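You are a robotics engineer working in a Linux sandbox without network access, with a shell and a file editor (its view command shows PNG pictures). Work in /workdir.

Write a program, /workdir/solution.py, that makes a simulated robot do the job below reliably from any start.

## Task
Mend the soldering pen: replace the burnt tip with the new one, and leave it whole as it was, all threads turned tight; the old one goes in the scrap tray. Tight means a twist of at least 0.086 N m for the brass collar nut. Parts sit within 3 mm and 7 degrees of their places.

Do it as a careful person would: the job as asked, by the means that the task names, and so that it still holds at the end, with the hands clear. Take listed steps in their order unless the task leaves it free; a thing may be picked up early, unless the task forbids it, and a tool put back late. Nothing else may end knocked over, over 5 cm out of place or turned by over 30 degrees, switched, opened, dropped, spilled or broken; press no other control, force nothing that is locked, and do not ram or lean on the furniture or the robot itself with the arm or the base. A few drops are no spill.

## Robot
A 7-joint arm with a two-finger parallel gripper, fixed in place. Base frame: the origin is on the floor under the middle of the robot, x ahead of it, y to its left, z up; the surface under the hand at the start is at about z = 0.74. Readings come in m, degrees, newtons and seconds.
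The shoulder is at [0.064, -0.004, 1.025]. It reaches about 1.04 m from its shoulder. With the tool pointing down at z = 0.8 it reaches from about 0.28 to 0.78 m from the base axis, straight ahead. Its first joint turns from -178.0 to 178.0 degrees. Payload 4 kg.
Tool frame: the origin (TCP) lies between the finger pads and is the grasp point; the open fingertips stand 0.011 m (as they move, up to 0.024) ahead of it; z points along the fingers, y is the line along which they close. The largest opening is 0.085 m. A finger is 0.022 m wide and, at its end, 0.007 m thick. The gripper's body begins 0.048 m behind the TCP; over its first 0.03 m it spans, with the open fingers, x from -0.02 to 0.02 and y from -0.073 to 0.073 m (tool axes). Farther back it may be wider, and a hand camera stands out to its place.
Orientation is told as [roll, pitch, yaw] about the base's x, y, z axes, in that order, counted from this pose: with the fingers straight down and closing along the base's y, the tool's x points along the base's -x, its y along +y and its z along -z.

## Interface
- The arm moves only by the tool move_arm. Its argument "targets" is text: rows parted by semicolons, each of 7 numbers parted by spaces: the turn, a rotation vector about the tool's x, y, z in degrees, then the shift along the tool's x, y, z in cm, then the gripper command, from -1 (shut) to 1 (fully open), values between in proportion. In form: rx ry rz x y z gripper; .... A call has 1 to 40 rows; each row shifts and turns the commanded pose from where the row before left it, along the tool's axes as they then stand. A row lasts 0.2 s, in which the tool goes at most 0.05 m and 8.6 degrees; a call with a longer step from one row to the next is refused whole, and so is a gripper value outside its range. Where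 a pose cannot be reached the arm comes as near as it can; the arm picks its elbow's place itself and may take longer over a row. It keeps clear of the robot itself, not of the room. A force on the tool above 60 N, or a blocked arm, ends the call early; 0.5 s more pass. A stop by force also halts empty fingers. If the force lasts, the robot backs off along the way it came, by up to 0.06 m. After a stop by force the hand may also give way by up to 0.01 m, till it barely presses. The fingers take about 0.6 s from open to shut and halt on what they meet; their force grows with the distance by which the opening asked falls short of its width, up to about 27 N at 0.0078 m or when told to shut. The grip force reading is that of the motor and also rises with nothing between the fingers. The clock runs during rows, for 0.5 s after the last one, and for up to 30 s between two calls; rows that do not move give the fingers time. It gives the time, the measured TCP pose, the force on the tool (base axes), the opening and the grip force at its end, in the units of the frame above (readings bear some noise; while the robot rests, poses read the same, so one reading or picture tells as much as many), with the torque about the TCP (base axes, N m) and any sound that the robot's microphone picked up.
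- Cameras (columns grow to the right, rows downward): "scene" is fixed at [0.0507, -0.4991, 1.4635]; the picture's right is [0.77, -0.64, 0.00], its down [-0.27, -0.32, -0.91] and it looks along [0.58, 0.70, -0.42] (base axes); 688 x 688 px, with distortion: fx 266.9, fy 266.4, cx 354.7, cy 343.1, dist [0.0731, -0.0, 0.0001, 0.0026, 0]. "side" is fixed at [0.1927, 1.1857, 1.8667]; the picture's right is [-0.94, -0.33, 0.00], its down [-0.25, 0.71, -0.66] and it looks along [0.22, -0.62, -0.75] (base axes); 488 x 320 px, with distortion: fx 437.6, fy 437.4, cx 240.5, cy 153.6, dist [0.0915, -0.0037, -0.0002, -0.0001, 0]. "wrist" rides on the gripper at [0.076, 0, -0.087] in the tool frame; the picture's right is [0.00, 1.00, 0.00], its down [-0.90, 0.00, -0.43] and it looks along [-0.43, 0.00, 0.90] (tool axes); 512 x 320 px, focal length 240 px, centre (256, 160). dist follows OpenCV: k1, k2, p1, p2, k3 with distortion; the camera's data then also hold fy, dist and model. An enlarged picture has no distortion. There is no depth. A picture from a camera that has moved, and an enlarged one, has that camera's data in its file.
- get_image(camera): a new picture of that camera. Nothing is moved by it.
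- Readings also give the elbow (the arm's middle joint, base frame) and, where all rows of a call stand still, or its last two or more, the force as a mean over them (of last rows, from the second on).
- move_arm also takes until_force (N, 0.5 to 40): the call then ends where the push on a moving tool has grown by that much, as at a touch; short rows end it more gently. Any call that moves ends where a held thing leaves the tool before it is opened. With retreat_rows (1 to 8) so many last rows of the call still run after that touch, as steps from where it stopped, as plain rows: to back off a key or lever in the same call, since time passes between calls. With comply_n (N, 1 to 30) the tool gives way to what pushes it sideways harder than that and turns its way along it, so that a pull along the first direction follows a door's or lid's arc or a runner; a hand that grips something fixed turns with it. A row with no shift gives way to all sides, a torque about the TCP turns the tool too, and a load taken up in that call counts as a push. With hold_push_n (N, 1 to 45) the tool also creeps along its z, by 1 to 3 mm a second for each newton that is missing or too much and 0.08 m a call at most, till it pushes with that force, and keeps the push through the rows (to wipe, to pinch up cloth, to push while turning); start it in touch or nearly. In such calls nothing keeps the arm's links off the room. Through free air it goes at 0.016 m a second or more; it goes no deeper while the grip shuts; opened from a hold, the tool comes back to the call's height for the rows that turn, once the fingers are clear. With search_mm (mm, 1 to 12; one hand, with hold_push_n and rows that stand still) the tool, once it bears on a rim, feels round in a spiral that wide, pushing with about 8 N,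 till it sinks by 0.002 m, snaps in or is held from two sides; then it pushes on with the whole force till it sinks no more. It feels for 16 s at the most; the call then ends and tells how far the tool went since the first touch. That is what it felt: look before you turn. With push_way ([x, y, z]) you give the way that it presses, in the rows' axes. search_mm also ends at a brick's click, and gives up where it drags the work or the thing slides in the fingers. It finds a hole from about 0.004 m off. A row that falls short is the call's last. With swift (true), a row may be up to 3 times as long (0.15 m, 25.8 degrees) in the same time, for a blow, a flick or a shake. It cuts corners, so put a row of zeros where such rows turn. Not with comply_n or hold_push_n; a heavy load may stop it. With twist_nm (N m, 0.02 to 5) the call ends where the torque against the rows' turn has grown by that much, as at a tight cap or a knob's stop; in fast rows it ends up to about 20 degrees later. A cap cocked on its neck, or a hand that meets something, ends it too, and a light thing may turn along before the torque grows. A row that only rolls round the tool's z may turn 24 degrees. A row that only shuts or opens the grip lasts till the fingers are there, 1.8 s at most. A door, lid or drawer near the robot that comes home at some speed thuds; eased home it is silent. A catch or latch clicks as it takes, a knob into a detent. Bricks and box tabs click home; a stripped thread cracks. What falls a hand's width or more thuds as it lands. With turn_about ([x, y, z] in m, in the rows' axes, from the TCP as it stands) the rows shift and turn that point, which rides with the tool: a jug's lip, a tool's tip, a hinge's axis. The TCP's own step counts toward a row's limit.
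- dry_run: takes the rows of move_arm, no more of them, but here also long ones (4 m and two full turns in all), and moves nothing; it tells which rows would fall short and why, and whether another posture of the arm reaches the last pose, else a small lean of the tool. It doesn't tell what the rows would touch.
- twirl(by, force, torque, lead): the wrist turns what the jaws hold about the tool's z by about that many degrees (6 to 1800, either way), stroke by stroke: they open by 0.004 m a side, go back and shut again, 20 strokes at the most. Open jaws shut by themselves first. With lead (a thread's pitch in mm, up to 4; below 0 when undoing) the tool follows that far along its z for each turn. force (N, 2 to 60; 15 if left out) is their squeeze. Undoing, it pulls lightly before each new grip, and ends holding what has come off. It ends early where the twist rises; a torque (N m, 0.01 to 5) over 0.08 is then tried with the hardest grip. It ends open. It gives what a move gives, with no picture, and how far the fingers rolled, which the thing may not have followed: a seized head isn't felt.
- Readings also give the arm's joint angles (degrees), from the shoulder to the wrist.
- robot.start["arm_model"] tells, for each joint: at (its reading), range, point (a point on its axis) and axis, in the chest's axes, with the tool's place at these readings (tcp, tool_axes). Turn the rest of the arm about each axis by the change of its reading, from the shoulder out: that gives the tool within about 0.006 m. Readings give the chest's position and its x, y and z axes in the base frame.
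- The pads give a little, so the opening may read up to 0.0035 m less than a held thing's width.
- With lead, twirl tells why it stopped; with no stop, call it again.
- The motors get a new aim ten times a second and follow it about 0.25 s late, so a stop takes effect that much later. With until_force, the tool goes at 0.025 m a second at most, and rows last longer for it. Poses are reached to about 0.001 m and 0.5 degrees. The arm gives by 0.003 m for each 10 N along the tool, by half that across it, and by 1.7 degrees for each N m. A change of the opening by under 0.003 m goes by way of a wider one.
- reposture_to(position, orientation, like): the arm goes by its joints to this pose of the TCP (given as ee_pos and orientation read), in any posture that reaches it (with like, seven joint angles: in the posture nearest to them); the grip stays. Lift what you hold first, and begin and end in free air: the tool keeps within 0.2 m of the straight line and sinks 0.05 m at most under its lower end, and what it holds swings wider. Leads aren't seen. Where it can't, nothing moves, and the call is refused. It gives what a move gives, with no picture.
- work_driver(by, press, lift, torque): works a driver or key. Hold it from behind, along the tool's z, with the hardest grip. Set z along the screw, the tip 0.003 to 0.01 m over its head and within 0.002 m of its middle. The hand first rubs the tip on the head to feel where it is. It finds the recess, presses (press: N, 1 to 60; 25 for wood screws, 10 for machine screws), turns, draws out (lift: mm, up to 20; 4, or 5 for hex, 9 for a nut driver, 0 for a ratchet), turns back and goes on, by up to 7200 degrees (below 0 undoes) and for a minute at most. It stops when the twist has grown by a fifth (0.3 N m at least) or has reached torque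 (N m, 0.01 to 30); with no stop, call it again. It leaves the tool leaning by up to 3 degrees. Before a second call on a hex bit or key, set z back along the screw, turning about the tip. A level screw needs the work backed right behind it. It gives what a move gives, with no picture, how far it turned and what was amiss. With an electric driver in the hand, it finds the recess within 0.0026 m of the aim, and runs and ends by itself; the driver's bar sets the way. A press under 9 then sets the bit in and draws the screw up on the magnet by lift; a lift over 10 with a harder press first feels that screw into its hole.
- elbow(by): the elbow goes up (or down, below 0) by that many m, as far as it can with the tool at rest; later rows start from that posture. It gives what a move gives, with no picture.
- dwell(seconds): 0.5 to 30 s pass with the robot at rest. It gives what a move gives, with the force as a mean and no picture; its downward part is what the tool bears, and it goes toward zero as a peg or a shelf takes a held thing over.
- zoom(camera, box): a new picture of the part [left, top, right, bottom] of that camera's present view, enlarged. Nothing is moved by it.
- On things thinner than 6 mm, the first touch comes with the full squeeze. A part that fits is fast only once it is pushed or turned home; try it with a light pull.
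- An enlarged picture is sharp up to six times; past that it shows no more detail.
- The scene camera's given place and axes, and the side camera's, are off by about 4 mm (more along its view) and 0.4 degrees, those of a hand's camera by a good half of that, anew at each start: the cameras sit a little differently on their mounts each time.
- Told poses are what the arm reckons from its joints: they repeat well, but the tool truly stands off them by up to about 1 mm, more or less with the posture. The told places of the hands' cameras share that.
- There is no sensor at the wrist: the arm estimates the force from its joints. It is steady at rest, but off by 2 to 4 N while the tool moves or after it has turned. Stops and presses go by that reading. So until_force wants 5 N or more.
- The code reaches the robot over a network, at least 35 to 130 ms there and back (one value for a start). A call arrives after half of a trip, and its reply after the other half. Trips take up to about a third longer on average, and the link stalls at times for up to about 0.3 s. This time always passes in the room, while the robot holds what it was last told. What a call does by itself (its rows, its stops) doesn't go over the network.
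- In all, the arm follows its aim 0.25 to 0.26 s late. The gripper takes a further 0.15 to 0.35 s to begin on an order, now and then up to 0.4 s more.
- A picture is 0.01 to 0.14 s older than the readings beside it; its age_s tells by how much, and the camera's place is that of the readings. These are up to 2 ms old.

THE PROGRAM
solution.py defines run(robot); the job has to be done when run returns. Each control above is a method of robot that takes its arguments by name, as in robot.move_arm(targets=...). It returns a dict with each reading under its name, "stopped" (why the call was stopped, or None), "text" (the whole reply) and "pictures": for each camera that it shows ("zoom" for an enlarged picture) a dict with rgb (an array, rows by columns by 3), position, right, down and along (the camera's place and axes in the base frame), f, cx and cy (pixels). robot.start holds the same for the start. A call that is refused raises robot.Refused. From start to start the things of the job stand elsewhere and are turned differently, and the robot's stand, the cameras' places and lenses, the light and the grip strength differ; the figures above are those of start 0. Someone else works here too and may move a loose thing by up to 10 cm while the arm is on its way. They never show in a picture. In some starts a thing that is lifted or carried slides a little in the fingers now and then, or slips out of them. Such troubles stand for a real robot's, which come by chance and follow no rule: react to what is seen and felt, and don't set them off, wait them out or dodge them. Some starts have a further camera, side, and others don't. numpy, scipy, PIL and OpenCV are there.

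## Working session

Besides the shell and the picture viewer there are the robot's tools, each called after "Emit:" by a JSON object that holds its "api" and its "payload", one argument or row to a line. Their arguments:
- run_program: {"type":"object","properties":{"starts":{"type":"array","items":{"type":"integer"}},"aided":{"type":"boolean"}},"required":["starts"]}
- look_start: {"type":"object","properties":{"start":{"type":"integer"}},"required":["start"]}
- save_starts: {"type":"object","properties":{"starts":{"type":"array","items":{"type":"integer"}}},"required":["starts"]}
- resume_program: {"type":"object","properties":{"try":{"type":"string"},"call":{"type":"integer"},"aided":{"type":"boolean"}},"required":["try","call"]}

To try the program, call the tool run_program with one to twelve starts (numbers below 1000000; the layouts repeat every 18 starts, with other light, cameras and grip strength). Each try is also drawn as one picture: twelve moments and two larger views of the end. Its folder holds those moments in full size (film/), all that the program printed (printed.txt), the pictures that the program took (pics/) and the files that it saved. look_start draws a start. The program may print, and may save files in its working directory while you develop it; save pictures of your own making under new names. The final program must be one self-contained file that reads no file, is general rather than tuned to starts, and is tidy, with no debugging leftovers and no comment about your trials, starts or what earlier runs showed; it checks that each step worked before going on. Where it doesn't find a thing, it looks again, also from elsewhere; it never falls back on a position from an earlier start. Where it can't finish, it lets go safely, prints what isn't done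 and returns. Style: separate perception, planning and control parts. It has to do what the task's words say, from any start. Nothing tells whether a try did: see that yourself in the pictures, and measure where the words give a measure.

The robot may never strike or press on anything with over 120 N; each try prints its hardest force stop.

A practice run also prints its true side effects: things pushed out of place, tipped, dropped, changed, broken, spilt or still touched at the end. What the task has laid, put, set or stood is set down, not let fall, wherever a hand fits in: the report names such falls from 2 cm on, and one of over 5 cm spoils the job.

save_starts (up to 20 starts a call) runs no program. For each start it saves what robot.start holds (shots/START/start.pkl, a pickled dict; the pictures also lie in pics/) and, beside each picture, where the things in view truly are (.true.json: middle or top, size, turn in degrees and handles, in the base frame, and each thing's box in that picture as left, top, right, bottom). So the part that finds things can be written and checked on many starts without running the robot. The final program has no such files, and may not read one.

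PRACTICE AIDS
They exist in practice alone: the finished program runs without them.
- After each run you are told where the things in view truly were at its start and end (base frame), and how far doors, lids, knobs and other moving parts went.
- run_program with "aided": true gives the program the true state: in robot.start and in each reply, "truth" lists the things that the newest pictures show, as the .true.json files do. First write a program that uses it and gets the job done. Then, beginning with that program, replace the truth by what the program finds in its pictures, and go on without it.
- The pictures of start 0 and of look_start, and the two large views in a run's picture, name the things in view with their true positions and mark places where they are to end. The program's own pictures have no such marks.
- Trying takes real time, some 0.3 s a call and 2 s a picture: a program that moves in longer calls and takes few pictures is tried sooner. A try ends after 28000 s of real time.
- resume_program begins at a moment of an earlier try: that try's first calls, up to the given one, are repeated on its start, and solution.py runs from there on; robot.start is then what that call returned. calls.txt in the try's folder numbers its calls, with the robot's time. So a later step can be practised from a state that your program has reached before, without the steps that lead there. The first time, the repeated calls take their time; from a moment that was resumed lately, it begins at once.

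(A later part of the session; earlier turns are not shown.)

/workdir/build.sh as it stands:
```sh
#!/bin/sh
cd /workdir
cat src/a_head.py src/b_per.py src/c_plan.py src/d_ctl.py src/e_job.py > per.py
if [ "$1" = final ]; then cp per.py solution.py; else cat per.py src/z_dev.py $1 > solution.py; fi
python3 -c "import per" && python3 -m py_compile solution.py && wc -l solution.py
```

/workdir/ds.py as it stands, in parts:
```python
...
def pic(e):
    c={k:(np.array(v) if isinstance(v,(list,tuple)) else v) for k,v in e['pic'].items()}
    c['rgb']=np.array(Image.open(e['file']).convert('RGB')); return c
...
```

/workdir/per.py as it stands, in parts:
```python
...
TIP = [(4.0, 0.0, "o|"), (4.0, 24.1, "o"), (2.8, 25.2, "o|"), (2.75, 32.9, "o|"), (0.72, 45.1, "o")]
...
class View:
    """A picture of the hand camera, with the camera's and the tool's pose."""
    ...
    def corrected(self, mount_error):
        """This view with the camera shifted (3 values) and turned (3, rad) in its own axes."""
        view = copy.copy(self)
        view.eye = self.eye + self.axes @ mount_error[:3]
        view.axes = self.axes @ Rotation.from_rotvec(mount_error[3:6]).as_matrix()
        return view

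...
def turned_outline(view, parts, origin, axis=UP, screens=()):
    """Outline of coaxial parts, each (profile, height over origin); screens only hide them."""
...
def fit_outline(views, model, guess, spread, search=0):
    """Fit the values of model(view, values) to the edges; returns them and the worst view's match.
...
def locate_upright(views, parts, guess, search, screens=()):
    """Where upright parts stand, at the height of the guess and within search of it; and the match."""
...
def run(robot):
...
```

```bash
cd /workdir && cat src/c_plan.py src/d_ctl.py
```

```text
# ----------------------------------------------------------------------------
# Planning
# ----------------------------------------------------------------------------

def tool_axes(yaw, lean=0.0):
    """Fingers down, the camera facing the heading yaw, the hand leaning to the camera's side."""
    return Rotation.from_euler("yz", [-lean, yaw], degrees=True).as_matrix() @ TOOL_DOWN


def home_yaw(point):
    """The yaw that leaves the wrist most of its range for clockwise turns over a point."""
    return heading(point) - 38


class Reach:
    """Where the arm can hold the tool pointing down."""

    def __init__(self, start):
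        joints = np.array(start["arm_model"]["point"])
        self.shoulder = start["chest position"] + at_height(joints[0], joints[1, 2])
        self.length = np.linalg.norm(joints[3] - joints[1]) + np.linalg.norm(joints[5] - joints[3]) - 0.002
        self.hand = np.linalg.norm(start["arm_model"]["tcp"] - joints[5])

    def ceiling(self, points):
        rise = np.sqrt(np.maximum(self.length ** 2 - apart(points, self.shoulder) ** 2, 0))
        return self.shoulder[2] + rise - self.hand

    def drawn_in(self, point):
        """The point, moved level along its bearing until it is in easy reach."""
        farthest = np.sqrt((self.length - 0.02) ** 2 - (point[2] + self.hand - self.shoulder[2]) ** 2)
        radius = np.clip(apart(point, self.shoulder), 0.3, farthest)
        return at_height(self.shoulder + radius * level(heading(point - self.shoulder)), point[2])

    def crossing(self, start, goal, height):
        """Points from over start to over goal, at this height or as near to it as can be."""
        points = np.linspace(start, goal, int(apart(start, goal) / 0.03) + 2)
        points[:, 2] = np.minimum(height, self.ceiling(points))
        return points


def clear_yaw(point, posts):
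    """The yaw nearest to home at which a lowered hand keeps clear of these upright things."""
    def merit(yaw):
        discs = [(point, 0.045), (point - 0.076 * level(yaw), 0.045),
                 (point + 0.045 * level(yaw + 90), 0.025), (point - 0.045 * level(yaw + 90), 0.025)]
        clearance = min(apart(centre, post) - radius for centre, radius in discs for post in posts)
        return min(clearance, 0.05) - 1e-4 * (home_yaw(point) - yaw)

    return max(home_yaw(point) - np.arange(0, 111, 5), key=merit)


def lookouts(centre, height):
    """Places from which to look for something: first over the centre, then round it."""
    yield at_height(centre, height)
    for radius in (0.15, 0.35):
        for bearing in (90, -90, 180):
            yield at_height(centre + radius * level(heading(centre) + bearing), height)


def choose_parking(grid, room, seat, reach, keep_clear):
    """A bare spot on the bench near the pen, on the robot's side of it; or None."""
    from_pen = apart(grid, seat)
    allowed = ((room > 0.03) & (from_pen > 0.1) & ((grid - seat) @ level(home_yaw(seat)) < 0)
               & (reach.ceiling(grid) > seat[2] + 0.12) & (apart(grid, reach.shoulder) > 0.3))
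    merit = np.minimum(room, 0.06) - 0.2 * from_pen
    for point in keep_clear:
        merit += 0.5 * np.minimum(apart(grid, point), 0.12)
    if not allowed.any():
        return None
    return grid[allowed][merit[allowed].argmax()]


# ----------------------------------------------------------------------------
# Control
# ----------------------------------------------------------------------------

class Setback(Exception):
    """A step did not work."""


class Slipped(Setback):
    """The held part is no longer in the fingers."""


class Stuck(Setback):
    """The held part resists being lifted."""


class Arm:
    """Moves the tool by poses in the base frame and keeps track of the commanded pose."""

    def __init__(self, robot):
        self.robot, self.reading = robot, robot.start
        self.aim, self.aim_axes = self.position, self.axes
        self.opening = FULL_OPENING

    @property
    def position(self):
        return np.array(self.reading["ee_pos"])

    @property
    def axes(self):
        return Rotation.from_euler("xyz", self.reading["orientation"], degrees=True).as_matrix() @ TOOL_DOWN

    @property
    def yaw(self):
        return heading(self.aim_axes[:, 1]) - 90

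    @property
    def width(self):
        return self.reading["grip_width"]

    @property
    def squeeze(self):
        return self.reading["grip_force"]

    def rows_to(self, position, axes, step, turn=8.0):
        """Rows of at most this step and turn from the aim to a pose, which becomes the aim."""
        shift = position - self.aim
        rotation = Rotation.from_matrix(self.aim_axes.T @ axes).as_rotvec(degrees=True)
        count = int(np.ceil(max(np.linalg.norm(shift) / step, np.linalg.norm(rotation) / turn, 1) - 1e-6))
        rows = []
        for index in range(count):
            frame = self.aim_axes @ Rotation.from_rotvec(rotation * index / count, degrees=True).as_matrix()
            rows.append([*rotation / count, *100 * shift @ frame / count])
        self.aim, self.aim_axes = np.array(position), axes
        return rows

    def send(self, rows, touch=None):
        """Run rows; returns whether they ended early at a push of touch newtons."""
        limits = {"until_force": touch} if touch else {}
        grip = 2 * self.opening / FULL_OPENING - 1
        for first in range(0, len(rows), 40):
            targets = "; ".join(" ".join(f"{value:.4f}" for value in (*row, grip)) for row in rows[first:first + 40])
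            try:
                self.reading = self.robot.move_arm(targets=targets, **limits)
                stopped = self.reading["stopped"] or next((key for key in self.reading if "out of reach" in key), None)
            except self.robot.Refused:
                stopped = "the call was refused"
            if stopped:
                self.aim, self.aim_axes = self.position, self.axes
                if "left the tool" in stopped:
                    raise Slipped("the part slipped out of the fingers")
                if touch and "force" in stopped:
                    return True
                raise Setback(f"the arm did not get there ({stopped})")
        return False

    def move(self, position, axes=None, step=0.04, touch=None, trim=False):
        """Go straight to a pose; with trim, also take out most of the present tracking error."""
        axes = self.aim_axes if axes is None else axes
        if trim:
            self.aim = self.aim + 0.7 * (self.position - self.aim)
            error = Rotation.from_matrix(self.aim_axes.T @ self.axes).as_rotvec()
            self.aim_axes = self.aim_axes @ Rotation.from_rotvec(0.5 * error).as_matrix()
        return self.send(self.rows_to(position, axes, step), touch)

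    def follow(self, poses):
        """Go through poses in one call; a pose given twice makes a sharp corner."""
        self.send([row for position, axes in poses for row in self.rows_to(position, axes, 0.04)])

    def roll(self, angle, sink=0.0):
        """Turn clockwise (seen from above) about the tool's axis while sinking along it."""
        count = int(np.ceil(abs(angle) / 20))
        self.aim = self.aim + sink * self.aim_axes[:, 2]
        self.aim_axes = self.aim_axes @ Rotation.from_euler("z", angle, degrees=True).as_matrix()
        self.send([[0, 0, angle / count, 0, 0, 100 * sink / count]] * count)

    def set_opening(self, opening):
        if opening != self.opening:
            self.opening = opening
            self.send([[0] * 6])

    def raise_elbow(self):
        """Undo the swing of the elbow that quick rolls of the wrist bring."""
        self.reading = self.robot.elbow(by=0.3)


class Eyes:
    """Takes pictures with the hand camera, corrected for the way it sits on its mount."""

    def __init__(self, robot, arm):
        self.robot, self.arm = robot, arm
        self.first = View(robot.start["pictures"]["wrist"])
        self.mount_error = np.zeros(6)

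    def wide(self):
        return View(self.robot.get_image(camera="wrist")["pictures"]["wrist"]).corrected(self.mount_error)

    def uncorrected_close_up(self, point, size):
        """An enlarged view, size high at the distance of the point on which it is centred."""
        local = ((point - self.arm.position) @ self.arm.axes - CAMERA_PLACE) @ CAMERA_AXES - self.mount_error[:3]
        frame = np.array(self.first.rgb.shape[1::-1])
        half = frame / 2 * np.clip(self.first.focal * size / abs(local[2]) / frame[1], 1 / 6, 1)
        middle = np.clip(self.first.centre + self.first.focal * local[:2] / local[2], half, frame - half)
        box = [int(round(value)) for value in (*(middle - half), *(middle + half))]
        return View(self.robot.zoom(camera="wrist", box=box)["pictures"]["zoom"])

    def close_up(self, point, size):
        return self.uncorrected_close_up(point, size).corrected(self.mount_error)
```

```bash
cd /workdir && cat src/e_job.py src/z_dev.py x_catch.py
```

```text
# ----------------------------------------------------------------------------
# The job
# ----------------------------------------------------------------------------

# top is the outline that shows between the fingers, hold the TCP's height over the foot, and
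# grip the opening asked for: on the barrel it is too wide to catch the tip's neck by mistake.
Part = namedtuple("Part", "name profile top screens width length hold grip")
SLEEVE = Part("barrel", BARREL, BARREL_MOUTH, [(NUT, 0.0)], 0.0111, 0.051, 0.0385, 0.0062)
OLD_TIP = Part("burnt tip", TIP, TIP_POINT, [], 0.008, TIP_LENGTH, 0.0265, 0.0)
NEW_TIP = OLD_TIP._replace(name="new tip")

# Where a part stands, how far it must rise to be free, and the hand's yaw there.
Place = namedtuple("Place", "foot depth yaw")
Load = namedtuple("Load", "part origin")

SEEN = 0.4                      # least match of an outline that counts as found
TOUCH = 6                       # N
STROKE = 170                    # turn of the wrist per grip on the nut
SPIN_FORCE, CINCH_FORCE = 15, 25
NUDGES = [(0, 0), (0, 0), (0.0012, 0), (-0.0012, 0), (0, 0.0012), (0, -0.0012), (0.0024, 0), (-0.0024, 0)]
ATTEMPTS = 5


class Job:
    def __init__(self, robot):
        self.arm = Arm(robot)
        self.eyes = Eyes(robot, self.arm)
        self.reach = Reach(robot.start)
        self.seat = self.tray = self.rest = self.parking = None
        self.load = self.tight_rise = self.hardest_grip = None

    @property
    def bench(self):
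        return self.seat[2] - SEAT_OVER_BENCH

    @property
    def tip_seat(self):
        return Place(self.seat, PIN_TOP, home_yaw(self.seat))

    @property
    def barrel_seat(self):
        return Place(self.seat + BARREL_FOOT * UP, TIP_LENGTH - BARREL_FOOT + NUT_SAG, home_yaw(self.seat))

    # Getting about

    def travel(self, goal, yaw=None):
        """Go up, across above the pen's top, and down to the goal."""
        yaw = home_yaw(goal) if yaw is None else yaw
        if goal[2] > self.reach.ceiling(goal):
            raise Setback("the place is out of the arm's reach")
        if apart(self.arm.aim, goal) < 0.005:
            self.arm.move(goal, tool_axes(yaw))
            return
        top = BENCH_HEIGHT + SEAT_OVER_BENCH if self.seat is None else self.seat[2]
        points = self.reach.crossing(self.arm.aim, goal, max(top + 0.12, goal[2], self.arm.aim[2]))
        if self.seat is not None and (points[apart(points, self.seat) < 0.075, 2] < top + 0.08).any():
            raise Setback("the arm cannot pass high enough over the pen")
        yaws = np.linspace(yaw + (self.arm.yaw - yaw + 180) % 360 - 180, yaw, len(points))
        poses = [(point, tool_axes(angle)) for point, angle in zip(points, yaws)]
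        self.arm.follow([poses[0], *poses, poses[-1], (goal, tool_axes(yaw))])

    def over_pen(self, height):
        self.travel(self.seat + height * UP)

    def search(self, name, finder, centre):
        """Look from here, then from other places round the centre, until finder(view) gives something."""
        found = finder(self.eyes.wide())
        for lookout in lookouts(centre, self.bench + 0.33):
            if found is not None:
                break
            self.travel(self.reach.drawn_in(lookout))
            found = finder(self.eyes.wide())
        if found is None:
            raise Setback(f"the {name} was not found")
        return found

    # Looking at parts

    def sight(self, part, foot, search, earlier=()):
        """Where an upright part stands, within search of foot, or None; and the view taken."""
        view = self.eyes.close_up(foot + part.length / 2 * UP, 0.05 + search)
        foot, quality = locate_upright([view, *earlier], [(part.profile, 0.0)], foot, search, part.screens)
        return foot if quality > SEEN else None, view

    def pinpoint(self, part, guess, depth):
        """Go over an upright part and return its place, as seen from two sides."""
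        yaw = clear_yaw(guess, [self.seat])
        above = (part.length + 0.035) * UP
        inward = min(level(yaw + 90), level(yaw - 90), key=lambda side: side @ guess)
        self.travel(guess + above + 0.02 * (inward + UP), yaw)
        foot, first = self.sight(part, guess, 0.012)
        if foot is not None:
            self.arm.move(foot + above)
            foot, _ = self.sight(part, foot, 0.001, [first])
        if foot is None:
            raise Setback(f"the {part.name} no longer stands where it was seen")
        return Place(foot, depth, yaw)

    def hang(self):
        """How far below the TCP the held part's foot is; it may have slid in the fingers."""
        part = self.load.part
        if self.arm.width < part.grip + 0.001:
            raise Slipped(f"the {part.name} is not in the fingers")
        hang, quality = measure_hang(self.eyes.close_up(self.arm.position - 0.012 * UP, 0.06), part.top, part.hold)
        if quality < SEEN:
            raise Setback(f"the {part.name} does not sit straight in the fingers")
        return hang

    def bare_spot_in(self, view):
        grid = ground_grid(at_height(self.seat, self.bench), 0.3, 0.003)
        keep_clear = [self.rest.centre] if self.rest else []
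        if self.tray:
            keep_clear.append(self.tray.centre - 0.07 * level(home_yaw(self.tray.centre)))
        return choose_parking(grid, free_room(view, grid), self.seat, self.reach, keep_clear)

    def bare_spot(self):
        foot = self.search("bare spot on the bench", self.bare_spot_in, self.seat)
        return Place(foot, NUT_SAG, clear_yaw(foot, [self.seat]))

    def new_tip_in(self, view):
        """The foot of the new tip on one of the rest's end pegs, or None."""
        rest = find_rest(view, self.bench)
        if rest is None:
            return None
        self.rest = rest
        pegs = [rest.centre + end * TIP_PEG * level(rest.angle) for end in (-1, 1)]
        sightings = (self.sight(NEW_TIP, peg, 0.012)[0] for peg in sorted(pegs, key=np.linalg.norm))
        return next((foot for foot in sightings if foot is not None), None)

    # Handling parts

    def hover(self, place):
        """The point over a place at which the held part is well clear of it."""
        height = place.foot[2] + place.depth + self.load.part.hold + 0.035
        return at_height(place.foot, min(height, self.reach.ceiling(place.foot)))

    def take(self, part, place):
        """Grip an upright part and draw it up out of its place."""
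        self.arm.set_opening(WORK_OPENING)
        self.travel(place.foot + (part.length + 0.035) * UP, place.yaw)
        self.arm.move(place.foot + (part.hold + 0.02) * UP, step=0.02, trim=True)
        self.arm.move(place.foot + part.hold * UP, step=0.005, touch=2 * TOUCH, trim=True)
        if abs(self.arm.position[2] - place.foot[2] - part.hold) > 0.004:
            raise Setback(f"something is in the way beside the {part.name}")
        self.arm.set_opening(part.grip)
        if abs(self.arm.width - part.width) > 0.0015:
            raise Setback(f"the fingers missed the {part.name}")
        self.load = Load(part, place)
        if self.arm.move(self.hover(place), step=0.005, touch=2 * TOUCH):
            raise Stuck(f"the {part.name} does not come free")
        if self.hang() > part.hold + 0.006:
            raise Setback(f"the {part.name} slid down in the fingers")

    def bring(self, place):
        """Carry the held part to just above a place, unless it is there already."""
        if apart(self.arm.aim, place.foot) < 0.005:
            return
        hover = self.hover(place)
        short = hover + 0.03 * level(heading(self.arm.aim - hover))
        self.travel(at_height(short, min(hover[2], self.reach.ceiling(short))), place.yaw)
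        if place.foot[2] + place.depth + self.hang() + 0.003 > self.arm.aim[2]:
            raise Setback(f"the {self.load.part.name} slid down in the fingers")
        self.arm.move(hover, step=0.015)

    def lower(self, place):
        """Lower the held part until it stands in its place, trying a little to each side if it catches."""
        axes, hang = tool_axes(place.yaw), self.hang()
        entry = at_height(place.foot, min(self.arm.aim[2], place.foot[2] + place.depth + hang + 0.006))
        self.arm.move(entry, axes, step=0.005, touch=2 * TOUCH, trim=True)
        for nudge in NUDGES:
            foot = place.foot + axes[:, :2] @ nudge
            self.arm.move(at_height(foot, self.arm.aim[2] - 0.001), axes, trim=True)
            touched = self.arm.move(foot + (hang - 0.006) * UP, step=0.004, touch=TOUCH, trim=True)
            hang = self.hang()
            if touched and abs(self.arm.position[2] - hang - foot[2]) < 0.003:
                return
            self.arm.move(self.arm.aim + 0.004 * UP)
        raise Setback(f"the {self.load.part.name} does not go into its place")

    def put(self, place):
        """Stand the held part in a place, and see that it stands there."""
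        part = self.load.part
        self.bring(place)
        with suppress(Slipped):
            self.lower(place)
        self.release()
        self.arm.move(at_height(place.foot, max(self.arm.aim[2], place.foot[2] + part.length + 0.05)), step=0.015)
        if self.sight(part, place.foot, 0.003)[0] is None:
            raise Setback(f"the {part.name} is not seen standing in its place")

    def release(self, opening=WORK_OPENING):
        self.load = None
        self.arm.set_opening(opening)

    def free_hand(self):
        """After a setback, put a held part back, or else on the bench, and open the fingers."""
        for place in (lambda: self.load.origin, self.bare_spot):
            if self.load and self.arm.width > self.load.part.grip + 0.001:
                with suppress(Setback):
                    self.put(place())
        if self.load and self.arm.width > self.load.part.grip + 0.001:
            self.arm.move(at_height(self.arm.aim, self.bench + FINGER_LENGTH), step=0.005, touch=TOUCH)
        self.release()

    # Turning the nut

    def surround_nut(self, turned=0.0):
        """Put the open fingers round the nut, with the wrist this far clockwise from home."""
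        grip_point = self.seat + 0.0003 * UP
        self.arm.set_opening(WORK_OPENING)
        if np.linalg.norm(self.arm.aim - self.seat) > 0.005:
            self.over_pen(0.06)
            self.arm.move(self.seat + 0.02 * UP, step=0.02, trim=True)
            self.arm.move(grip_point, step=0.005, touch=2 * TOUCH, trim=True)
            if self.arm.position[2] > grip_point[2] + 0.003:
                raise Setback("the fingers do not get down to the nut")
        missing = turned - ((home_yaw(self.seat) - self.arm.yaw + 90) % 360 - 90)
        if abs(missing) > 5:
            self.arm.roll(missing)
        self.arm.move(grip_point, tool_axes(home_yaw(self.seat) - turned), trim=True)

    def grip_nut(self, force=None):
        """Squeeze the nut with about this force, or as hard as the fingers can."""
        hardest = force is None or force >= self.hardest_grip
        self.arm.set_opening(0 if hardest else NUT_WIDTH - FULL_SQUEEZE * force / self.hardest_grip)
        if abs(self.arm.width - NUT_WIDTH) > 0.0025:
            raise Setback("the fingers missed the nut")
        if hardest:
            self.hardest_grip = self.arm.squeeze

    def spin_nut(self, travel, force=None):
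        """Screw the nut down by this length (up, if negative); ends holding it."""
        angle = 360 * travel / PITCH
        strokes = int(np.ceil(abs(angle) / STROKE))
        for _ in range(strokes):
            self.surround_nut(max(-angle / strokes, 0))
            self.grip_nut(force)
            self.arm.roll(angle / strokes, travel / strokes)

    def nut_rise(self):
        """How far the nut stands above the place where it was first found tight."""
        for turned in (0, 40, 80):
            self.surround_nut(turned)
            rise, quality = measure_nut_rise(self.eyes.close_up(self.seat - 0.026 * UP, 0.045), self.seat)
            if quality > SEEN:
                self.tight_rise = rise if self.tight_rise is None else self.tight_rise
                return rise - self.tight_rise
        raise Setback("the nut is not seen on the pen")

    def nut_lifts_freely(self):
        held = self.arm.aim
        resisted = self.arm.move(held + 0.005 * UP, step=0.001, touch=TOUCH)
        self.arm.move(held, step=0.002)
        return not resisted

    def cinch_nut(self):
        """Turn on in small steps until the nut stands fast; returns the twist that it bore, or 0.

        The arm's estimate of the torque is too coarse for this, so the grip serves as a slipping
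        clutch: once the nut stops, its corners pry the fingers apart at a twist set by the squeeze.
        """
        for _ in range(3):
            self.surround_nut()
            self.grip_nut(CINCH_FORCE)
            narrowest, squeezes = self.arm.width, []
            for _ in range(STROKE // 7):
                self.arm.roll(7)
                if self.arm.width > narrowest + 0.0005:
                    squeezes.append(self.arm.squeeze)
                    narrowest = self.arm.width
                if len(squeezes) == 2:
                    return SLIP_LEVER * min(squeezes)
                narrowest = min(narrowest, self.arm.width)
        return 0.0

    def leave_nut(self):
        self.arm.set_opening(WORK_OPENING)
        self.over_pen(0.08)
        self.arm.raise_elbow()

    # The steps

    def measure_pen(self):
        """Find the pen, calibrate the hand camera on the fingers and on it, and note what lies round it."""
        self.arm.set_opening(WORK_OPENING)
        start = self.arm.position
        guess = find_pen([self.eyes.first], start)
        for lookout in lookouts(0.55 * level(heading(start)), BENCH_HEIGHT + 0.39):
            if guess is None:
                self.travel(self.reach.drawn_in(lookout))
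                guess = find_pen([self.eyes.wide()], lookout)
            if guess is not None and self.inspect_pen(guess):
                return
            guess = None
        raise Setback("the pen was not found")

    def inspect_pen(self, guess):
        """Look closely at a likely pen; returns whether it is one."""
        self.travel(self.reach.drawn_in(guess - 0.06 * level(home_yaw(guess)) + 0.21 * UP))
        pads = self.eyes.uncorrected_close_up(self.arm.position + self.arm.axes @ [0.011, 0, 0.003], 0.055)
        self.eyes.mount_error, quality = calibrate_on_pads(pads)
        overview = self.eyes.wide()
        guess = find_pen([overview], guess)
        if guess is None or quality < 0.7:
            return False
        guess, quality = locate_upright([self.eyes.close_up(guess, 0.1)], whole_pen(), guess, 0.02)
        if quality < SEEN:
            return False
        self.travel(guess + 0.08 * UP)
        views = []
        for turn in (0, STROKE / 2, STROKE / 2):
            if turn:
                self.arm.move(self.arm.aim, tool_axes(self.arm.yaw - turn))
            views.append(self.eyes.uncorrected_close_up(guess + 0.005 * UP, 0.065))
        self.arm.roll(-STROKE)
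        self.arm.raise_elbow()
        mount_error, seat, quality = calibrate_on_pen(pads, views, self.eyes.mount_error, guess)
        if quality < 0.55:
            return False
        self.eyes.mount_error, self.seat = mount_error, seat
        self.tray, self.rest = find_tray(overview, self.bench), find_rest(overview, self.bench)
        return True

    def undo_nut(self):
        for _ in range(6):
            left = max(THREAD_LENGTH + 0.0005 - self.nut_rise(), 0.0004)
            self.spin_nut(-min(left, 0.0033))
            if left < 0.0036 and self.nut_lifts_freely():
                self.leave_nut()
                return
        raise Setback("the nut does not come off its thread")

    def take_off_barrel(self):
        self.over_pen(0.1)
        self.parking = self.bare_spot()
        try:
            self.take(SLEEVE, self.barrel_seat)
        except Stuck:
            self.free_hand()
            self.undo_nut()
            raise
        self.put(self.parking)

    def scrap_old_tip(self):
        self.take(OLD_TIP, self.tip_seat)
        if self.tray:
            self.travel(self.reach.drawn_in(at_height(self.tray.centre, self.seat[2] + 0.1)))
        self.tray = self.search("scrap tray", lambda view: find_tray(view, self.bench), self.seat)
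        yaw = clear_yaw(self.tray.centre, [self.seat, self.parking.foot])
        foot = at_height(self.tray.centre + 0.015 * level(yaw), self.bench + TRAY_FLOOR)
        self.travel(foot + 0.13 * UP, yaw)
        axes = tool_axes(yaw, lean=20)
        touch_down = foot - self.hang() * axes[:, 2]
        self.arm.move(touch_down + 0.02 * UP, axes, step=0.025)
        self.arm.move(touch_down - 0.002 * UP, step=0.003, touch=TOUCH)
        self.release(0.02)
        self.arm.move(at_height(self.tray.centre, self.bench + 0.17), tool_axes(yaw), step=0.025)
        view = self.eyes.wide()
        self.tray = find_tray(view, self.bench) or self.tray
        if not burnt_tip_in_tray(view, self.tray):
            raise Setback("the burnt tip is not seen in the tray")

    def fit_new_tip(self):
        self.arm.set_opening(WORK_OPENING)
        centre = self.rest.centre if self.rest else self.seat
        self.travel(self.reach.drawn_in(at_height(centre - 0.07 * level(home_yaw(centre)), self.seat[2] + 0.1)))
        self.take(NEW_TIP, self.pinpoint(NEW_TIP, self.search("new tip", self.new_tip_in, centre), PEG_HEIGHT))
        self.put(self.tip_seat)

    def put_on_barrel(self):
        self.parking = self.pinpoint(SLEEVE, self.parking.foot, NUT_SAG)
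        self.take(SLEEVE, self.parking)
        self.put(self.barrel_seat)

    def tighten_nut(self):
        rise = self.nut_rise()
        for _ in range(6):
            if rise < 0.0005:
                break
            travel = min(rise, 0.0033)
            self.spin_nut(travel, SPIN_FORCE)
            before, rise = rise, self.nut_rise()
            if rise > 0.001 and before - rise < travel / 4:
                self.spin_nut(-0.4 * PITCH)
        else:
            raise Setback("the nut does not run down its thread")
        if self.cinch_nut() < 1.5 * TIGHT_TORQUE:
            raise Setback("the nut was not felt to be tight")
        if self.nut_rise() > 0.001:
            raise Setback("the nut stands too high")
        self.leave_nut()

    def withdraw(self):
        self.travel(self.reach.drawn_in(at_height(0.8 * self.arm.aim, BENCH_HEIGHT + 0.36)))

    def attempt(self, name, step):
        """Do a step, beginning it anew after a setback; returns whether it got done."""
        for _ in range(ATTEMPTS):
            try:
                step()
                return True
            except Setback as setback:
                print(f"Setback while trying to {name}: {setback}.")
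                with suppress(Setback):
                    self.free_hand()
        return False


def run(robot):
    job = Job(robot)
    steps = [("find the pen", job.measure_pen),
             ("undo the collar nut", job.undo_nut),
             ("take off the barrel", job.take_off_barrel),
             ("put the burnt tip in the scrap tray", job.scrap_old_tip),
             ("fit the new tip", job.fit_new_tip),
             ("put the barrel back", job.put_on_barrel),
             ("tighten the collar nut", job.tighten_nut)]
    while steps and job.attempt(*steps[0]):
        steps.pop(0)
    if steps:
        print("Not done:", "; ".join(name for name, _ in steps))
    with suppress(Setback):
        job.withdraw()


# ---- development logging ----
import pickle as _pk, traceback as _tb
_LOG=open('log.txt','w'); _PICS=[]
np.set_printoptions(precision=4,suppress=True,linewidth=250)
def _p(*a): print(*a,file=_LOG); _LOG.flush()
def _wrap(n):
    f=globals()[n]
    def g(*a,**k):
        r=f(*a,**k); _p('   >',n,str(r).replace('np.float64','').replace('np.float32','').replace('array','').replace('\n',' ')[:260]); return r
    globals()[n]=g
for _n in 'calibrate_on_pads calibrate_on_pen locate_upright measure_nut_rise measure_hang find_pen find_board burnt_tip_in_tray choose_parking clear_yaw'.split():
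    if _n in globals(): _wrap(_n)
def _wrapm(n):
    f=getattr(Job,n)
    def g(s,*a,**k):
        _p('##',n,*[x.name if isinstance(x,Part) else x for x in a if not callable(x) and not isinstance(x,(View,list))],k or '')
        try:
            r=f(s,*a,**k)
            if n=='cinch_nut': _p('   = twist',r)
            return r
        except Exception as e: _p('!!',n,repr(e)); raise
    setattr(Job,n,g)
for _n,_f in list(vars(Job).items()):
    if callable(_f) and _n not in('__init__','travel','over_pen','surround_nut','grip_nut','hover','attempt','release'): _wrapm(_n)
_NAMES={'new tip':'new','burnt tip':'old','steel barrel':'bar','brass collar nut':'nut','wooden tip rest':'rest','scrap tray':'tray'}
class _Spy:
    def __init__(s,rb): s.rb=rb; s.start=rb.start; s.Refused=rb.Refused; s.T={}; s.n=0; s.last=rb.start
    def __getattr__(s,n):
        def g(**k):
            s.n+=1; r=getattr(s.rb,n)(**k); out=''
            for t in r.get('truth',[]):
                m=_NAMES.get(t['name'])
                if m:
                    v=(t['centre'],t['yaw'],t['tilt'])
                    if s.T.get(m)!=v: out+=f' | {m} {v}'
                    s.T[m]=v
            if n in('zoom','get_image'):
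                _p(s.n,n,k.get('box',''),out)
                _PICS.append(dict(n=s.n,pic={a:b for a,b in list(r['pictures'].values())[0].items() if a!='rgb'},T=dict(s.T),r={a:s.last[a] for a in('t','ee_pos','orientation','grip_width')},tag='/'.join(f.name for f in _tb.extract_stack() if f.name in vars(Job) and f.name!='attempt')))
            else:
                s.last=r
                ex={a:b for a,b in r.items() if a not in ('t','ee_pos','orientation','ft_force','ft_torque','grip_width','grip_force','joint angles','stopped','text','pictures','truth','elbow','chest position','chest axes','mean force',"joints allow a turn about the tool's z of") and not a.startswith('stopped')}
                _p(s.n,n[:4],r['t'],r['ee_pos'],r['orientation'],'F',r['ft_force'],r['ft_torque'][2],'w',r['grip_width'],r['grip_force'],[round(j) for j in r['joint angles']][2::2],k.get('until_force',''),(r['stopped'] or '')[:60],ex or '',out)
            return r
        return g
_run=run
def run(robot):
    spy=_Spy(robot)
    try: _run(spy); print('end t',spy.last['t'],'calls',spy.n)
    finally: _pk.dump(_PICS,open('log.pkl','wb')); _LOG.close()

def _run(robot):
    job=Job(robot); arm=job.arm
    T={t['name']:t for t in robot.start['truth']}
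    job.seat=at_height(T['brass collar nut']['centre'],0.9)
    def nut(): return robot.T['nut'][0][2],robot.T['nut'][1]
    arm.move(at_height(arm.aim,1.02))
    job.spin_nut(-0.0064)
    for h,cw in ((0.005,0),(0.005,0),(0.0,0),(0.0,5),(0.0,10),(0.0,20),(0.0,0),(0.0,40)):
        for k in range(4):
            job.spin_nut(-0.0002)
            held=arm.aim
            if not arm.move(held+0.005*UP,step=0.001,touch=TOUCH): break
        if h<0.005: arm.move(held+h*UP,step=0.002)
        if cw: arm.roll(cw)
        arm.set_opening(WORK_OPENING)
        n1=nut()
        arm.move(job.seat+0.0145*UP,tool_axes(home_yaw(job.seat)-90),trim=True); arm.set_opening(0.0062)
        res=[]
        for j in range(4):
            stuck=arm.move(job.seat+0.03*UP,step=0.003,touch=6)
            res.append(('STUCK' if stuck else 'free',*nut()))
            if not stuck: break
            arm.move(job.seat+0.0225*UP); f=arm.reading['ft_force'][2]
            arm.roll(-25); res.append((f,arm.reading['ft_force'][2],*nut()))
        arm.move(job.seat+0.0145*UP,step=0.005)
        print(h,cw,k,n1,*res)
        arm.set_opening(WORK_OPENING); arm.move(job.seat+0.0003*UP,step=0.005)
```

```bash
cd /workdir && ls runs | tail -30; grep -H "= twist" runs/016*/log.txt; grep -H "^!!" runs/016*/log.txt | cut -c1-200; grep -n "## fit_new_tip" -A32 runs/016_start13/log.txt | cut -c1-220 | head -120
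```

```text
012_start7
012_start8
013_start7
014_start0
014_start1
014_start7
015_start0
015_start1
015_start6
015_start7
016_start0
016_start1
016_start10
016_start11
016_start12
016_start13
016_start17
016_start2
016_start3
016_start4
016_start7
016_start9
017_start1
017_start2
017_start4
017_start7
018_start1
018_start2
018_start4
018_start7
runs/016_start0/log.txt:   = twist 0.207
runs/016_start1/log.txt:   = twist 0.242
runs/016_start10/log.txt:   = twist 0.219
runs/016_start11/log.txt:   = twist 0.263
runs/016_start12/log.txt:   = twist 0.182
runs/016_start13/log.txt:   = twist 0.317
runs/016_start17/log.txt:   = twist 0.21600000000000003
runs/016_start2/log.txt:   = twist 0.193
runs/016_start3/log.txt:   = twist 0.21600000000000003
runs/016_start7/log.txt:   = twist 0.219
runs/016_start9/log.txt:   = twist 0.282
runs/016_start0/log.txt:!! take Slipped('the part slipped out of the fingers')
runs/016_start0/log.txt:!! take_off_barrel Slipped('the part slipped out of the fingers')
runs/016_start0/log.txt:!! take Stuck('the barrel does not come free')
runs/016_start0/log.txt:!! take_off_barrel Stuck('the barrel does not come free')
runs/016_start1/log.txt:!! take Stuck('the barrel does not come free')
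runs/016_start1/log.txt:!! take_off_barrel Stuck('the barrel does not come free')
runs/016_start1/log.txt:!! take Stuck('the barrel does not come free')
runs/016_start1/log.txt:!! take_off_barrel Stuck('the barrel does not come free')
runs/016_start1/log.txt:!! take Stuck('the barrel does not come free')
runs/016_start1/log.txt:!! take_off_barrel Stuck('the barrel does not come free')
runs/016_start1/log.txt:!! take Stuck('the barrel does not come free')
runs/016_start1/log.txt:!! take_off_barrel Stuck('the barrel does not come free')
runs/016_start10/log.txt:!! take Stuck('the barrel does not come free')
runs/016_start10/log.txt:!! take_off_barrel Stuck('the barrel does not come free')
runs/016_start13/log.txt:!! pinpoint Setback('the new tip no longer stands where it was seen')
runs/016_start13/log.txt:!! fit_new_tip Setback('the new tip no longer stands where it was seen')
runs/016_start13/log.txt:!! pinpoint Setback('the new tip no longer stands where it was seen')
runs/016_start13/log.txt:!! fit_new_tip Setback('the new tip no longer stands where it was seen')
runs/016_start17/log.txt:!! take Slipped('the part slipped out of the fingers')
runs/016_start17/log.txt:!! take_off_barrel Slipped('the part slipped out of the fingers')
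runs/016_start2/log.txt:!! take Stuck('the barrel does not come free')
runs/016_start2/log.txt:!! take_off_barrel Stuck('the barrel does not come free')
runs/016_start2/log.txt:!! take Stuck('the barrel does not come free')
runs/016_start2/log.txt:!! take_off_barrel Stuck('the barrel does not come free')
runs/016_start4/log.txt:!! take Stuck('the barrel does not come free')
runs/016_start4/log.txt:!! take_off_barrel Stuck('the barrel does not come free')
runs/016_start4/log.txt:!! take Stuck('the barrel does not come free')
runs/016_start4/log.txt:!! take_off_barrel Stuck('the barrel does not come free')
runs/016_start4/log.txt:!! take Stuck('the barrel does not come free')
runs/016_start4/log.txt:!! take_off_barrel Stuck('the barrel does not come free')
runs/016_start4/log.txt:!! take Stuck('the barrel does not come free')
runs/016_start4/log.txt:!! take_off_barrel Stuck('the barrel does not come free')
runs/016_start4/log.txt:!! take Stuck('the barrel does not come free')
runs/016_start4/log.txt:!! take_off_barrel Stuck('the barrel does not come free')
runs/016_start7/log.txt:!! take Slipped('the part slipped out of the fingers')
runs/016_start7/log.txt:!! take_off_barrel Slipped('the part slipped out of the fingers')
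runs/016_start7/log.txt:!! take Stuck('the barrel does not come free')
runs/016_start7/log.txt:!! take_off_barrel Stuck('the barrel does not come free')
runs/016_start9/log.txt:!! take Stuck('the barrel does not come free')
runs/016_start9/log.txt:!! take_off_barrel Stuck('the barrel does not come free')
178:## fit_new_tip 
179-129 move 210.3 [0.3505, 0.2131, 0.9098] [-0.2, -0.2, -6.8] F [0.2, 0.2, -0.6] -0.2 w 0.034 0.0 [-15, 6, 130]    
180-130 move 213.7 [0.3238, 0.4283, 0.9988] [0.0, 0.1, 14.9] F [-0.5, 3.8, -0.8] -0.13 w 0.034 0.0 [-23, 12, 127]    
181-## search new tip [0.3937 0.4405 0.7501] 
182-131 get_image  
183-## new_tip_in 
184-   > find_board Board(centre=([0.3934, 0.441 , 0.7501]), angle=173, score=(0.9215074055309714))
185-## sight new tip [0.3239 0.4495 0.7501] 0.012 
186-132 zoom [230, 86, 315, 139] 
187-   > locate_upright (([0.3244, 0.4493, 0.7501]), (0.7281111355349823))
188-## pinpoint new tip [0.3244 0.4493 0.7501] 0.012 
189-   > clear_yaw 16.166652726141663
190-133 move 216.6 [0.3291, 0.4304, 0.8494] [-0.1, 0.0, 16.3] F [0.5, 1.5, -0.9] -0.07 w 0.034 0.1 [-20, 16, 125]    
191-## sight new tip [0.3244 0.4493 0.7501] 0.012 
192-134 zoom [217, 115, 350, 198] 
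193-   > locate_upright (([0.3247, 0.4479, 0.7501]), (0.7403789031392427))
194-135 move 217.5 [0.3247, 0.4479, 0.829] [-0.1, 0.0, 16.3] F [-0.9, 1.1, 0.1] -0.22 w 0.034 0.0 [-20, 17, 123]    
195-## sight new tip [0.3247 0.4479 0.7501] 0.001 
196-136 zoom [197, 130, 319, 207] 
197-   > locate_upright (([0.3246, 0.449 , 0.7501]), (0.3247422611849059))
198-!! pinpoint Setback('the new tip no longer stands where it was seen')
199-!! fit_new_tip Setback('the new tip no longer stands where it was seen')
200-## free_hand 
201:## fit_new_tip 
202-137 move 220.1 [0.3232, 0.4289, 0.9991] [-0.2, 0.1, 15.1] F [-0.1, 1.0, 0.1] -0.09 w 0.034 0.0 [-23, 12, 127]    
203-## search new tip [0.3934 0.441  0.7501] 
204-138 get_image  
205-## new_tip_in 
206-   > find_board Board(centre=([0.3928, 0.4407, 0.7501]), angle=173, score=(0.9241603878583903))
207-## sight new tip [0.3233 0.4492 0.7501] 0.012 
208-139 zoom [229, 86, 315, 139] 
209-   > locate_upright (([0.3244, 0.4494, 0.7501]), (0.72052458100091))
210-## pinpoint new tip [0.3244 0.4494 0.7501] 0.012 
211-   > clear_yaw 16.175542955367085
212-140 move 222.9 [0.3292, 0.4304, 0.8497] [-0.2, -0.1, 16.1] F [-0.8, 1.9, -1.4] -0.01 w 0.034 0.1 [-20, 16, 125]    
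213-## sight new tip [0.3244 0.4494 0.7501] 0.012 
214-141 zoom [218, 115, 351, 198] 
215-   > locate_upright (([0.3248, 0.4488, 0.7501]), (0.7361331630448544))
216-142 move 223.9 [0.3238, 0.4488, 0.8292] [-0.2, -0.1, 16.1] F [1.2, 1.3, -0.1] 0.06 w 0.034 0.0 [-20, 17, 123]    
217-## sight new tip [0.3248 0.4488 0.7501] 0.001 
218-143 zoom [197, 131, 319, 207] 
219-   > locate_upright (([0.3247, 0.4494, 0.7501]), (0.34386896133623346))
220-!! pinpoint Setback('the new tip no longer stands where it was seen')
221-!! fit_new_tip Setback('the new tip no longer stands where it was seen')
222-## free_hand 
223:## fit_new_tip 
224-144 move 226.4 [0.3231, 0.4281, 0.9995] [0.0, -0.1, 15.1] F [-0.5, 0.2, -1.1] -0.09 w 0.034 0.1 [-23, 12, 127]    
225-## search new tip [0.3928 0.4407 0.7501] 
226-145 get_image  
227-## new_tip_in 
228-   > find_board Board(centre=([0.3928, 0.4413, 0.7501]), angle=173, score=(0.9227278758011566))
229-## sight new tip [0.3233 0.4499 0.7501] 0.012 
230-146 zoom [230, 85, 315, 139] 
231-   > locate_upright (([0.3245, 0.4496, 0.7501]), (0.7347852458246978))
232-## pinpoint new tip [0.3245 0.4496 0.7501] 0.012 
233-   > clear_yaw 16.176617063218416
234-147 move 229.2 [0.3294, 0.4304, 0.8496] [-0.4, 0.0, 16.1] F [-0.6, 2.1, 0.1] -0.14 w 0.034 0.0 [-20, 16, 125]    
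235-## sight new tip [0.3245 0.4496 0.7501] 0.012 
236-148 zoom [218, 115, 351, 198] 
237-   > locate_upright (([0.3248, 0.4487, 0.7501]), (0.7423891434754113))
238-149 move 230.2 [0.3241, 0.449, 0.8296] [-0.4, 0.0, 16.1] F [0.0, 0.3, -1.3] -0.2 w 0.034 0.0 [-18, 16, 124]    
239-## sight new tip [0.3248 0.4487 0.7501] 0.001 
240-150 zoom [197, 131, 319, 207] 
241-   > locate_upright (([0.3245, 0.449 , 0.7501]), (0.5686682715295966))
242-## take new tip Place(foot=array([0.3245, 0.449 , 0.7501]), depth=0.012, yaw=np.float64(16.176617063218416)) 
243-151 move 231.2 [0.3236, 0.4487, 0.8294] [-0.3, 0.0, 16.1] F [-0.2, 0.9, -2.3] -0.26 w 0.034 0.0 [-18, 16, 124]    
244-152 move 232.2 [0.324, 0.4493, 0.796] [0.0, -0.2, 16.2] F [0.3, 1.8, 0.3] -0.13 w 0.034 0.1 [-18, 18, 123]    
245-153 move 233.6 [0.325, 0.4488, 0.7769] [0.1, -0.2, 16.1] F [-0.5, -0.2, -0.4] 0.01 w 0.034 0.2 [-17, 18, 122] 12   
246-154 move 234.8 [0.3248, 0.4488, 0.7766] [0.0, -0.2, 16.2] F [-0.7, 0.2, -0.3] -0.04 w 0.0076 36.9 [-17, 18, 122]     | new ([0.325, 0.449, 0.773], -97.0, 0)
247-155 move 237.4 [0.3252, 0.4485, 0.8242] [0.0, -0.2, 16.2] F [-0.3, 0.9, 0.3] -0.14 w 0.0076 36.9 [-19, 17, 123] 12    | new ([0.326, 0.449, 0.82], -97.0, 0)
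248-## hang 
249-156 zoom [162, 149, 355, 270] 
250-   > measure_hang ((0.025892233349251198), (0.8421238496460521))
251-## put Place(foot=array([0.4496, 0.3   , 0.9001]), depth=0.019, yaw=np.float64(-4.280759334159185)) 
252-## bring Place(foot=array([0.4496, 0.3   , 0.9001]), depth=0.019, yaw=np.float64(-4.280759334159185)) 
253-157 move 240.9 [0.4308, 0.3236, 0.9806] [-0.1, 0.1, -3.9] F [-0.6, 1.6, -0.2] 0.09 w 0.0076 37.6 [-15, 8, 129]     | new ([0.432, 0.324, 0.978], -117.0, 0)
254-## hang 
255-158 zoom [163, 150, 355, 270] 
```

```bash
cd /workdir && cat ds.py mont.py t3.py; python3 mont.py /tmp/m.png 2 $(python3 ds.py 'runs/016_start13' fit_new_tip/pinpoint/sight)
```

```text
import pickle,glob,os,numpy as np
from PIL import Image
def run(d):
    L=pickle.load(open(d+'/log.pkl','rb'))
    fs=[f for f in sorted(glob.glob(d+'/pics/*.png')) if not os.path.basename(f).startswith('000')]
    assert len(fs)==len(L),(len(fs),len(L))
    for e,f in zip(L,fs): e['file']=f
    return L
def pic(e):
    c={k:(np.array(v) if isinstance(v,(list,tuple)) else v) for k,v in e['pic'].items()}
    c['rgb']=np.array(Image.open(e['file']).convert('RGB')); return c
def tagged(tag,pat='runs/011_*'):
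    return [e for d in sorted(glob.glob(pat)) if os.path.exists(d+'/log.pkl') for e in run(d) if e['tag']==tag]
if __name__=='__main__':
    import sys
    print(' '.join(e['file'] for t in sys.argv[2:] for e in tagged(t,sys.argv[1])))
import sys,glob
from PIL import Image, ImageDraw
out=sys.argv[1]; cols=int(sys.argv[2]); fs=sys.argv[3:]
ims=[Image.open(f).convert('RGB') for f in fs]
w=max(i.width for i in ims); h=max(i.height for i in ims)
W=Image.new('RGB',(w*cols,h*((len(ims)+cols-1)//cols)))
for k,(f,i) in enumerate(zip(fs,ims)):
    ImageDraw.Draw(i).text((2,2),'/'.join(f.split('/')[-3::2]),fill=(255,0,255))
    W.paste(i,(w*(k%cols),h*(k//cols)))
W.save(out)
import sys,re,glob
from per import *
import ds
def mount(d):
    t=open(d+'/log.txt').read()
    m=re.findall(r'calibrate_on_pen \(\(\[(.*?)\]',t)[-1]
    return np.array([float(x) for x in m.split(',')])
marks={'cone':TIP_POINT,'neck':TIP[2:],
 'rims':[(4.0, 0.0, "o"), (4.0, 24.1, ""), (2.8, 25.2, ""), (2.75, 32.9, "|"), (0.72, 45.1, "o")]}
for d in sorted(glob.glob(sys.argv[1])):
    me=mount(d)
    for e in ds.run(d):
        if e['tag'].endswith('hang') and 'tip' in e['tag']:
            v=View(ds.pic(e)).corrected(me)
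            n='new' if 'new' in e['tag'] else 'old'
            true=e['r']['ee_pos'][2]-e['T'][n][0][2]+0.0223
            print(e['file'][5:-9],n,f'{true*1000:.1f}',' | '.join('%s %.1f %.2f'%(k,*(np.array(measure_hang(v,m,0.0265))*[1000,1])) for k,m in marks.items()))
```

View /tmp/m.png

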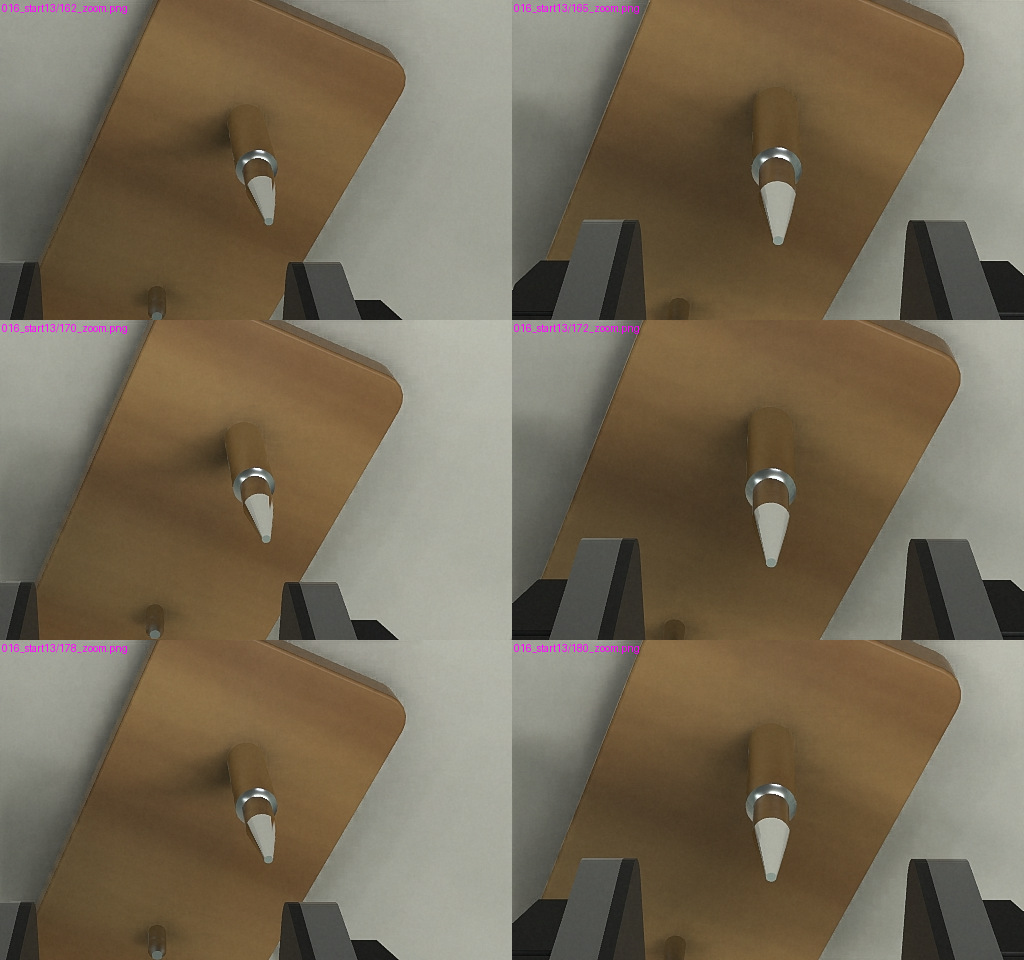

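```bash
cd /workdir && ./build.sh >/dev/null && cat > t4.py <<'E'
import sys,re,glob
from per import *
import ds
np.set_printoptions(precision=2,suppress=True,linewidth=200)
def mount(d):
    t=open(d+'/log.txt').read()
    m=re.findall(r'calibrate_on_pen \(\(\[(.*?)\]',t)[-1]
    return np.array([float(x) for x in m.split(',')])
for d in sorted(glob.glob(sys.argv[1])):
    me=mount(d)
    E=[e for e in ds.run(d) if e['tag']=='fit_new_tip/pinpoint/sight']
    for a,b in zip(E[::2],E[1::2]):
        true=np.array([*b['T']['new'][0][:2],0.75])
        va,vb=[View(ds.pic(e)).corrected(me) for e in (a,b)]
        out=[]
        for vs in ([va],[vb],[vb,va]):
            f,q=locate_upright(vs,[(TIP,0.0)],true,0.003); out.append(f'{(f-true)[:2]*1000} {q:.2f}')
        def model(view,v): return turned_outline(view,[(TIP,0.0)],v)
        v,q=fit_outline([va,vb],model,true,[.02,.02,.02],10)
        print(d[5:],*out,(v-true)*1000,'%.2f'%q,a['pic'].get('age_s'),b['pic'].get('age_s'),(va.tcp-a['r']['ee_pos'])*1000,(vb.tcp-b['r']['ee_pos'])*1000,sep=' | ')
E
python3 t4.py 'runs/016_*'
```

```text
016_start0 | [0.55 0.5 ] 0.72 | [0.7  0.62] 0.72 | [0.64 0.58] 0.70 | [ 0.7   0.61 -0.13] | 0.70 | 0.026 | 0.047 | [ 0.45  0.51 -0.05] | [0.18 0.58 0.39]
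016_start1 | [-0.91 -0.09] 0.67 | [-0.69  0.08] 0.75 | [-0.77  0.03] 0.67 | [-0.84 -0.01  0.15] | 0.67 | 0.047 | 0.04 | [-0.53  0.12 -0.39] | [-0.2   0.27 -0.33]
016_start10 | [-2.33 -0.37] 0.71 | [-2.8  -0.22] 0.74 | [-2.67 -0.27] 0.62 | [-1.41  0.27 -2.55] | 0.71 | 0.099 | 0.098 | [-0.09 -0.32 -0.36] | [-0.1  -0.25 -0.28]
016_start11 | [ 1.06 -0.44] 0.74 | [ 0.86 -0.44] 0.70 | [ 0.94 -0.44] 0.70 | [ 1.21 -0.36 -0.57] | 0.70 | 0.039 | 0.043 | [ 0.02  0.07 -0.21] | [-0.39  0.3  -0.53]
016_start12 | [-0.32 -0.12] 0.70 | [-0.6   0.29] 0.73 | [-0.49  0.17] 0.54 | [ 0.88  0.53 -2.87] | 0.70 | 0.037 | 0.047 | [-0.44 -0.8  -0.68] | [-0.62 -0.06 -0.15]
016_start13 | [-1.2  -0.97] 0.74 | [-1.44  0.16] 0.68 | [-1.4   0.12] 0.32 | [ 2.41  1.4  -8.1 ] | 0.60 | 0.114 | 0.122 | [-0.21 -0.67 -0.49] | [-0.5   0.05  0.02]
016_start13 | [-1.16 -0.14] 0.74 | [-1.29  0.51] 0.69 | [-1.25  0.43] 0.36 | [ 0.79  1.13 -4.38] | 0.65 | 0.118 | 0.113 | [-0.12  0.01 -0.31] | [-0.31  0.32 -0.2 ]
016_start13 | [-1.17 -0.19] 0.74 | [-1.53  0.14] 0.71 | [-1.4   0.05] 0.60 | [-0.04  0.59 -2.94] | 0.68 | 0.115 | 0.129 | [-0.19 -0.2  -0.24] | [-0.28  0.05 -0.04]
016_start17 | [-0.22  0.87] 0.69 | [-0.64  1.11] 0.73 | [-0.49  1.03] 0.62 | [ 0.72  1.23 -2.34] | 0.67 | 0.044 | 0.033 | [ 0.26  0.06 -0.38] | [-0.15  0.34 -0.3 ]
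016_start2 | [-0.13 -1.41] 0.69 | [-0.23 -0.97] 0.72 | [-0.18 -1.1 ] 0.58 | [ 1.19 -0.83 -2.66] | 0.66 | 0.02 | 0.032 | [-0.11  0.12 -0.39] | [-0.7  0.2 -0.1]
016_start3 | [-0.83  0.08] 0.72 | [-0.66 -0.15] 0.72 | [-0.74 -0.07] 0.66 | [-1.45 -0.13  1.45] | 0.70 | 0.032 | 0.025 | [-0.17  0.3  -0.43] | [ 0.33  0.23 -0.04]
016_start7 | [-0.37 -0.67] 0.76 | [-0.3  -0.71] 0.74 | [-0.33 -0.69] 0.73 | [-0.55 -0.71  0.42] | 0.73 | 0.046 | 0.047 | [ 0.1  -0.21 -0.4 ] | [-0.23 -0.32 -0.53]
016_start9 | [-0.07 -0.2 ] 0.70 | [-0.04  0.14] 0.70 | [-0.04  0.05] 0.68 | [ 0.68  0.39 -1.62] | 0.68 | 0.036 | 0.033 | [ 0.08 -0.88 -0.29] | [-0.16 -0.71 -0.19]
```

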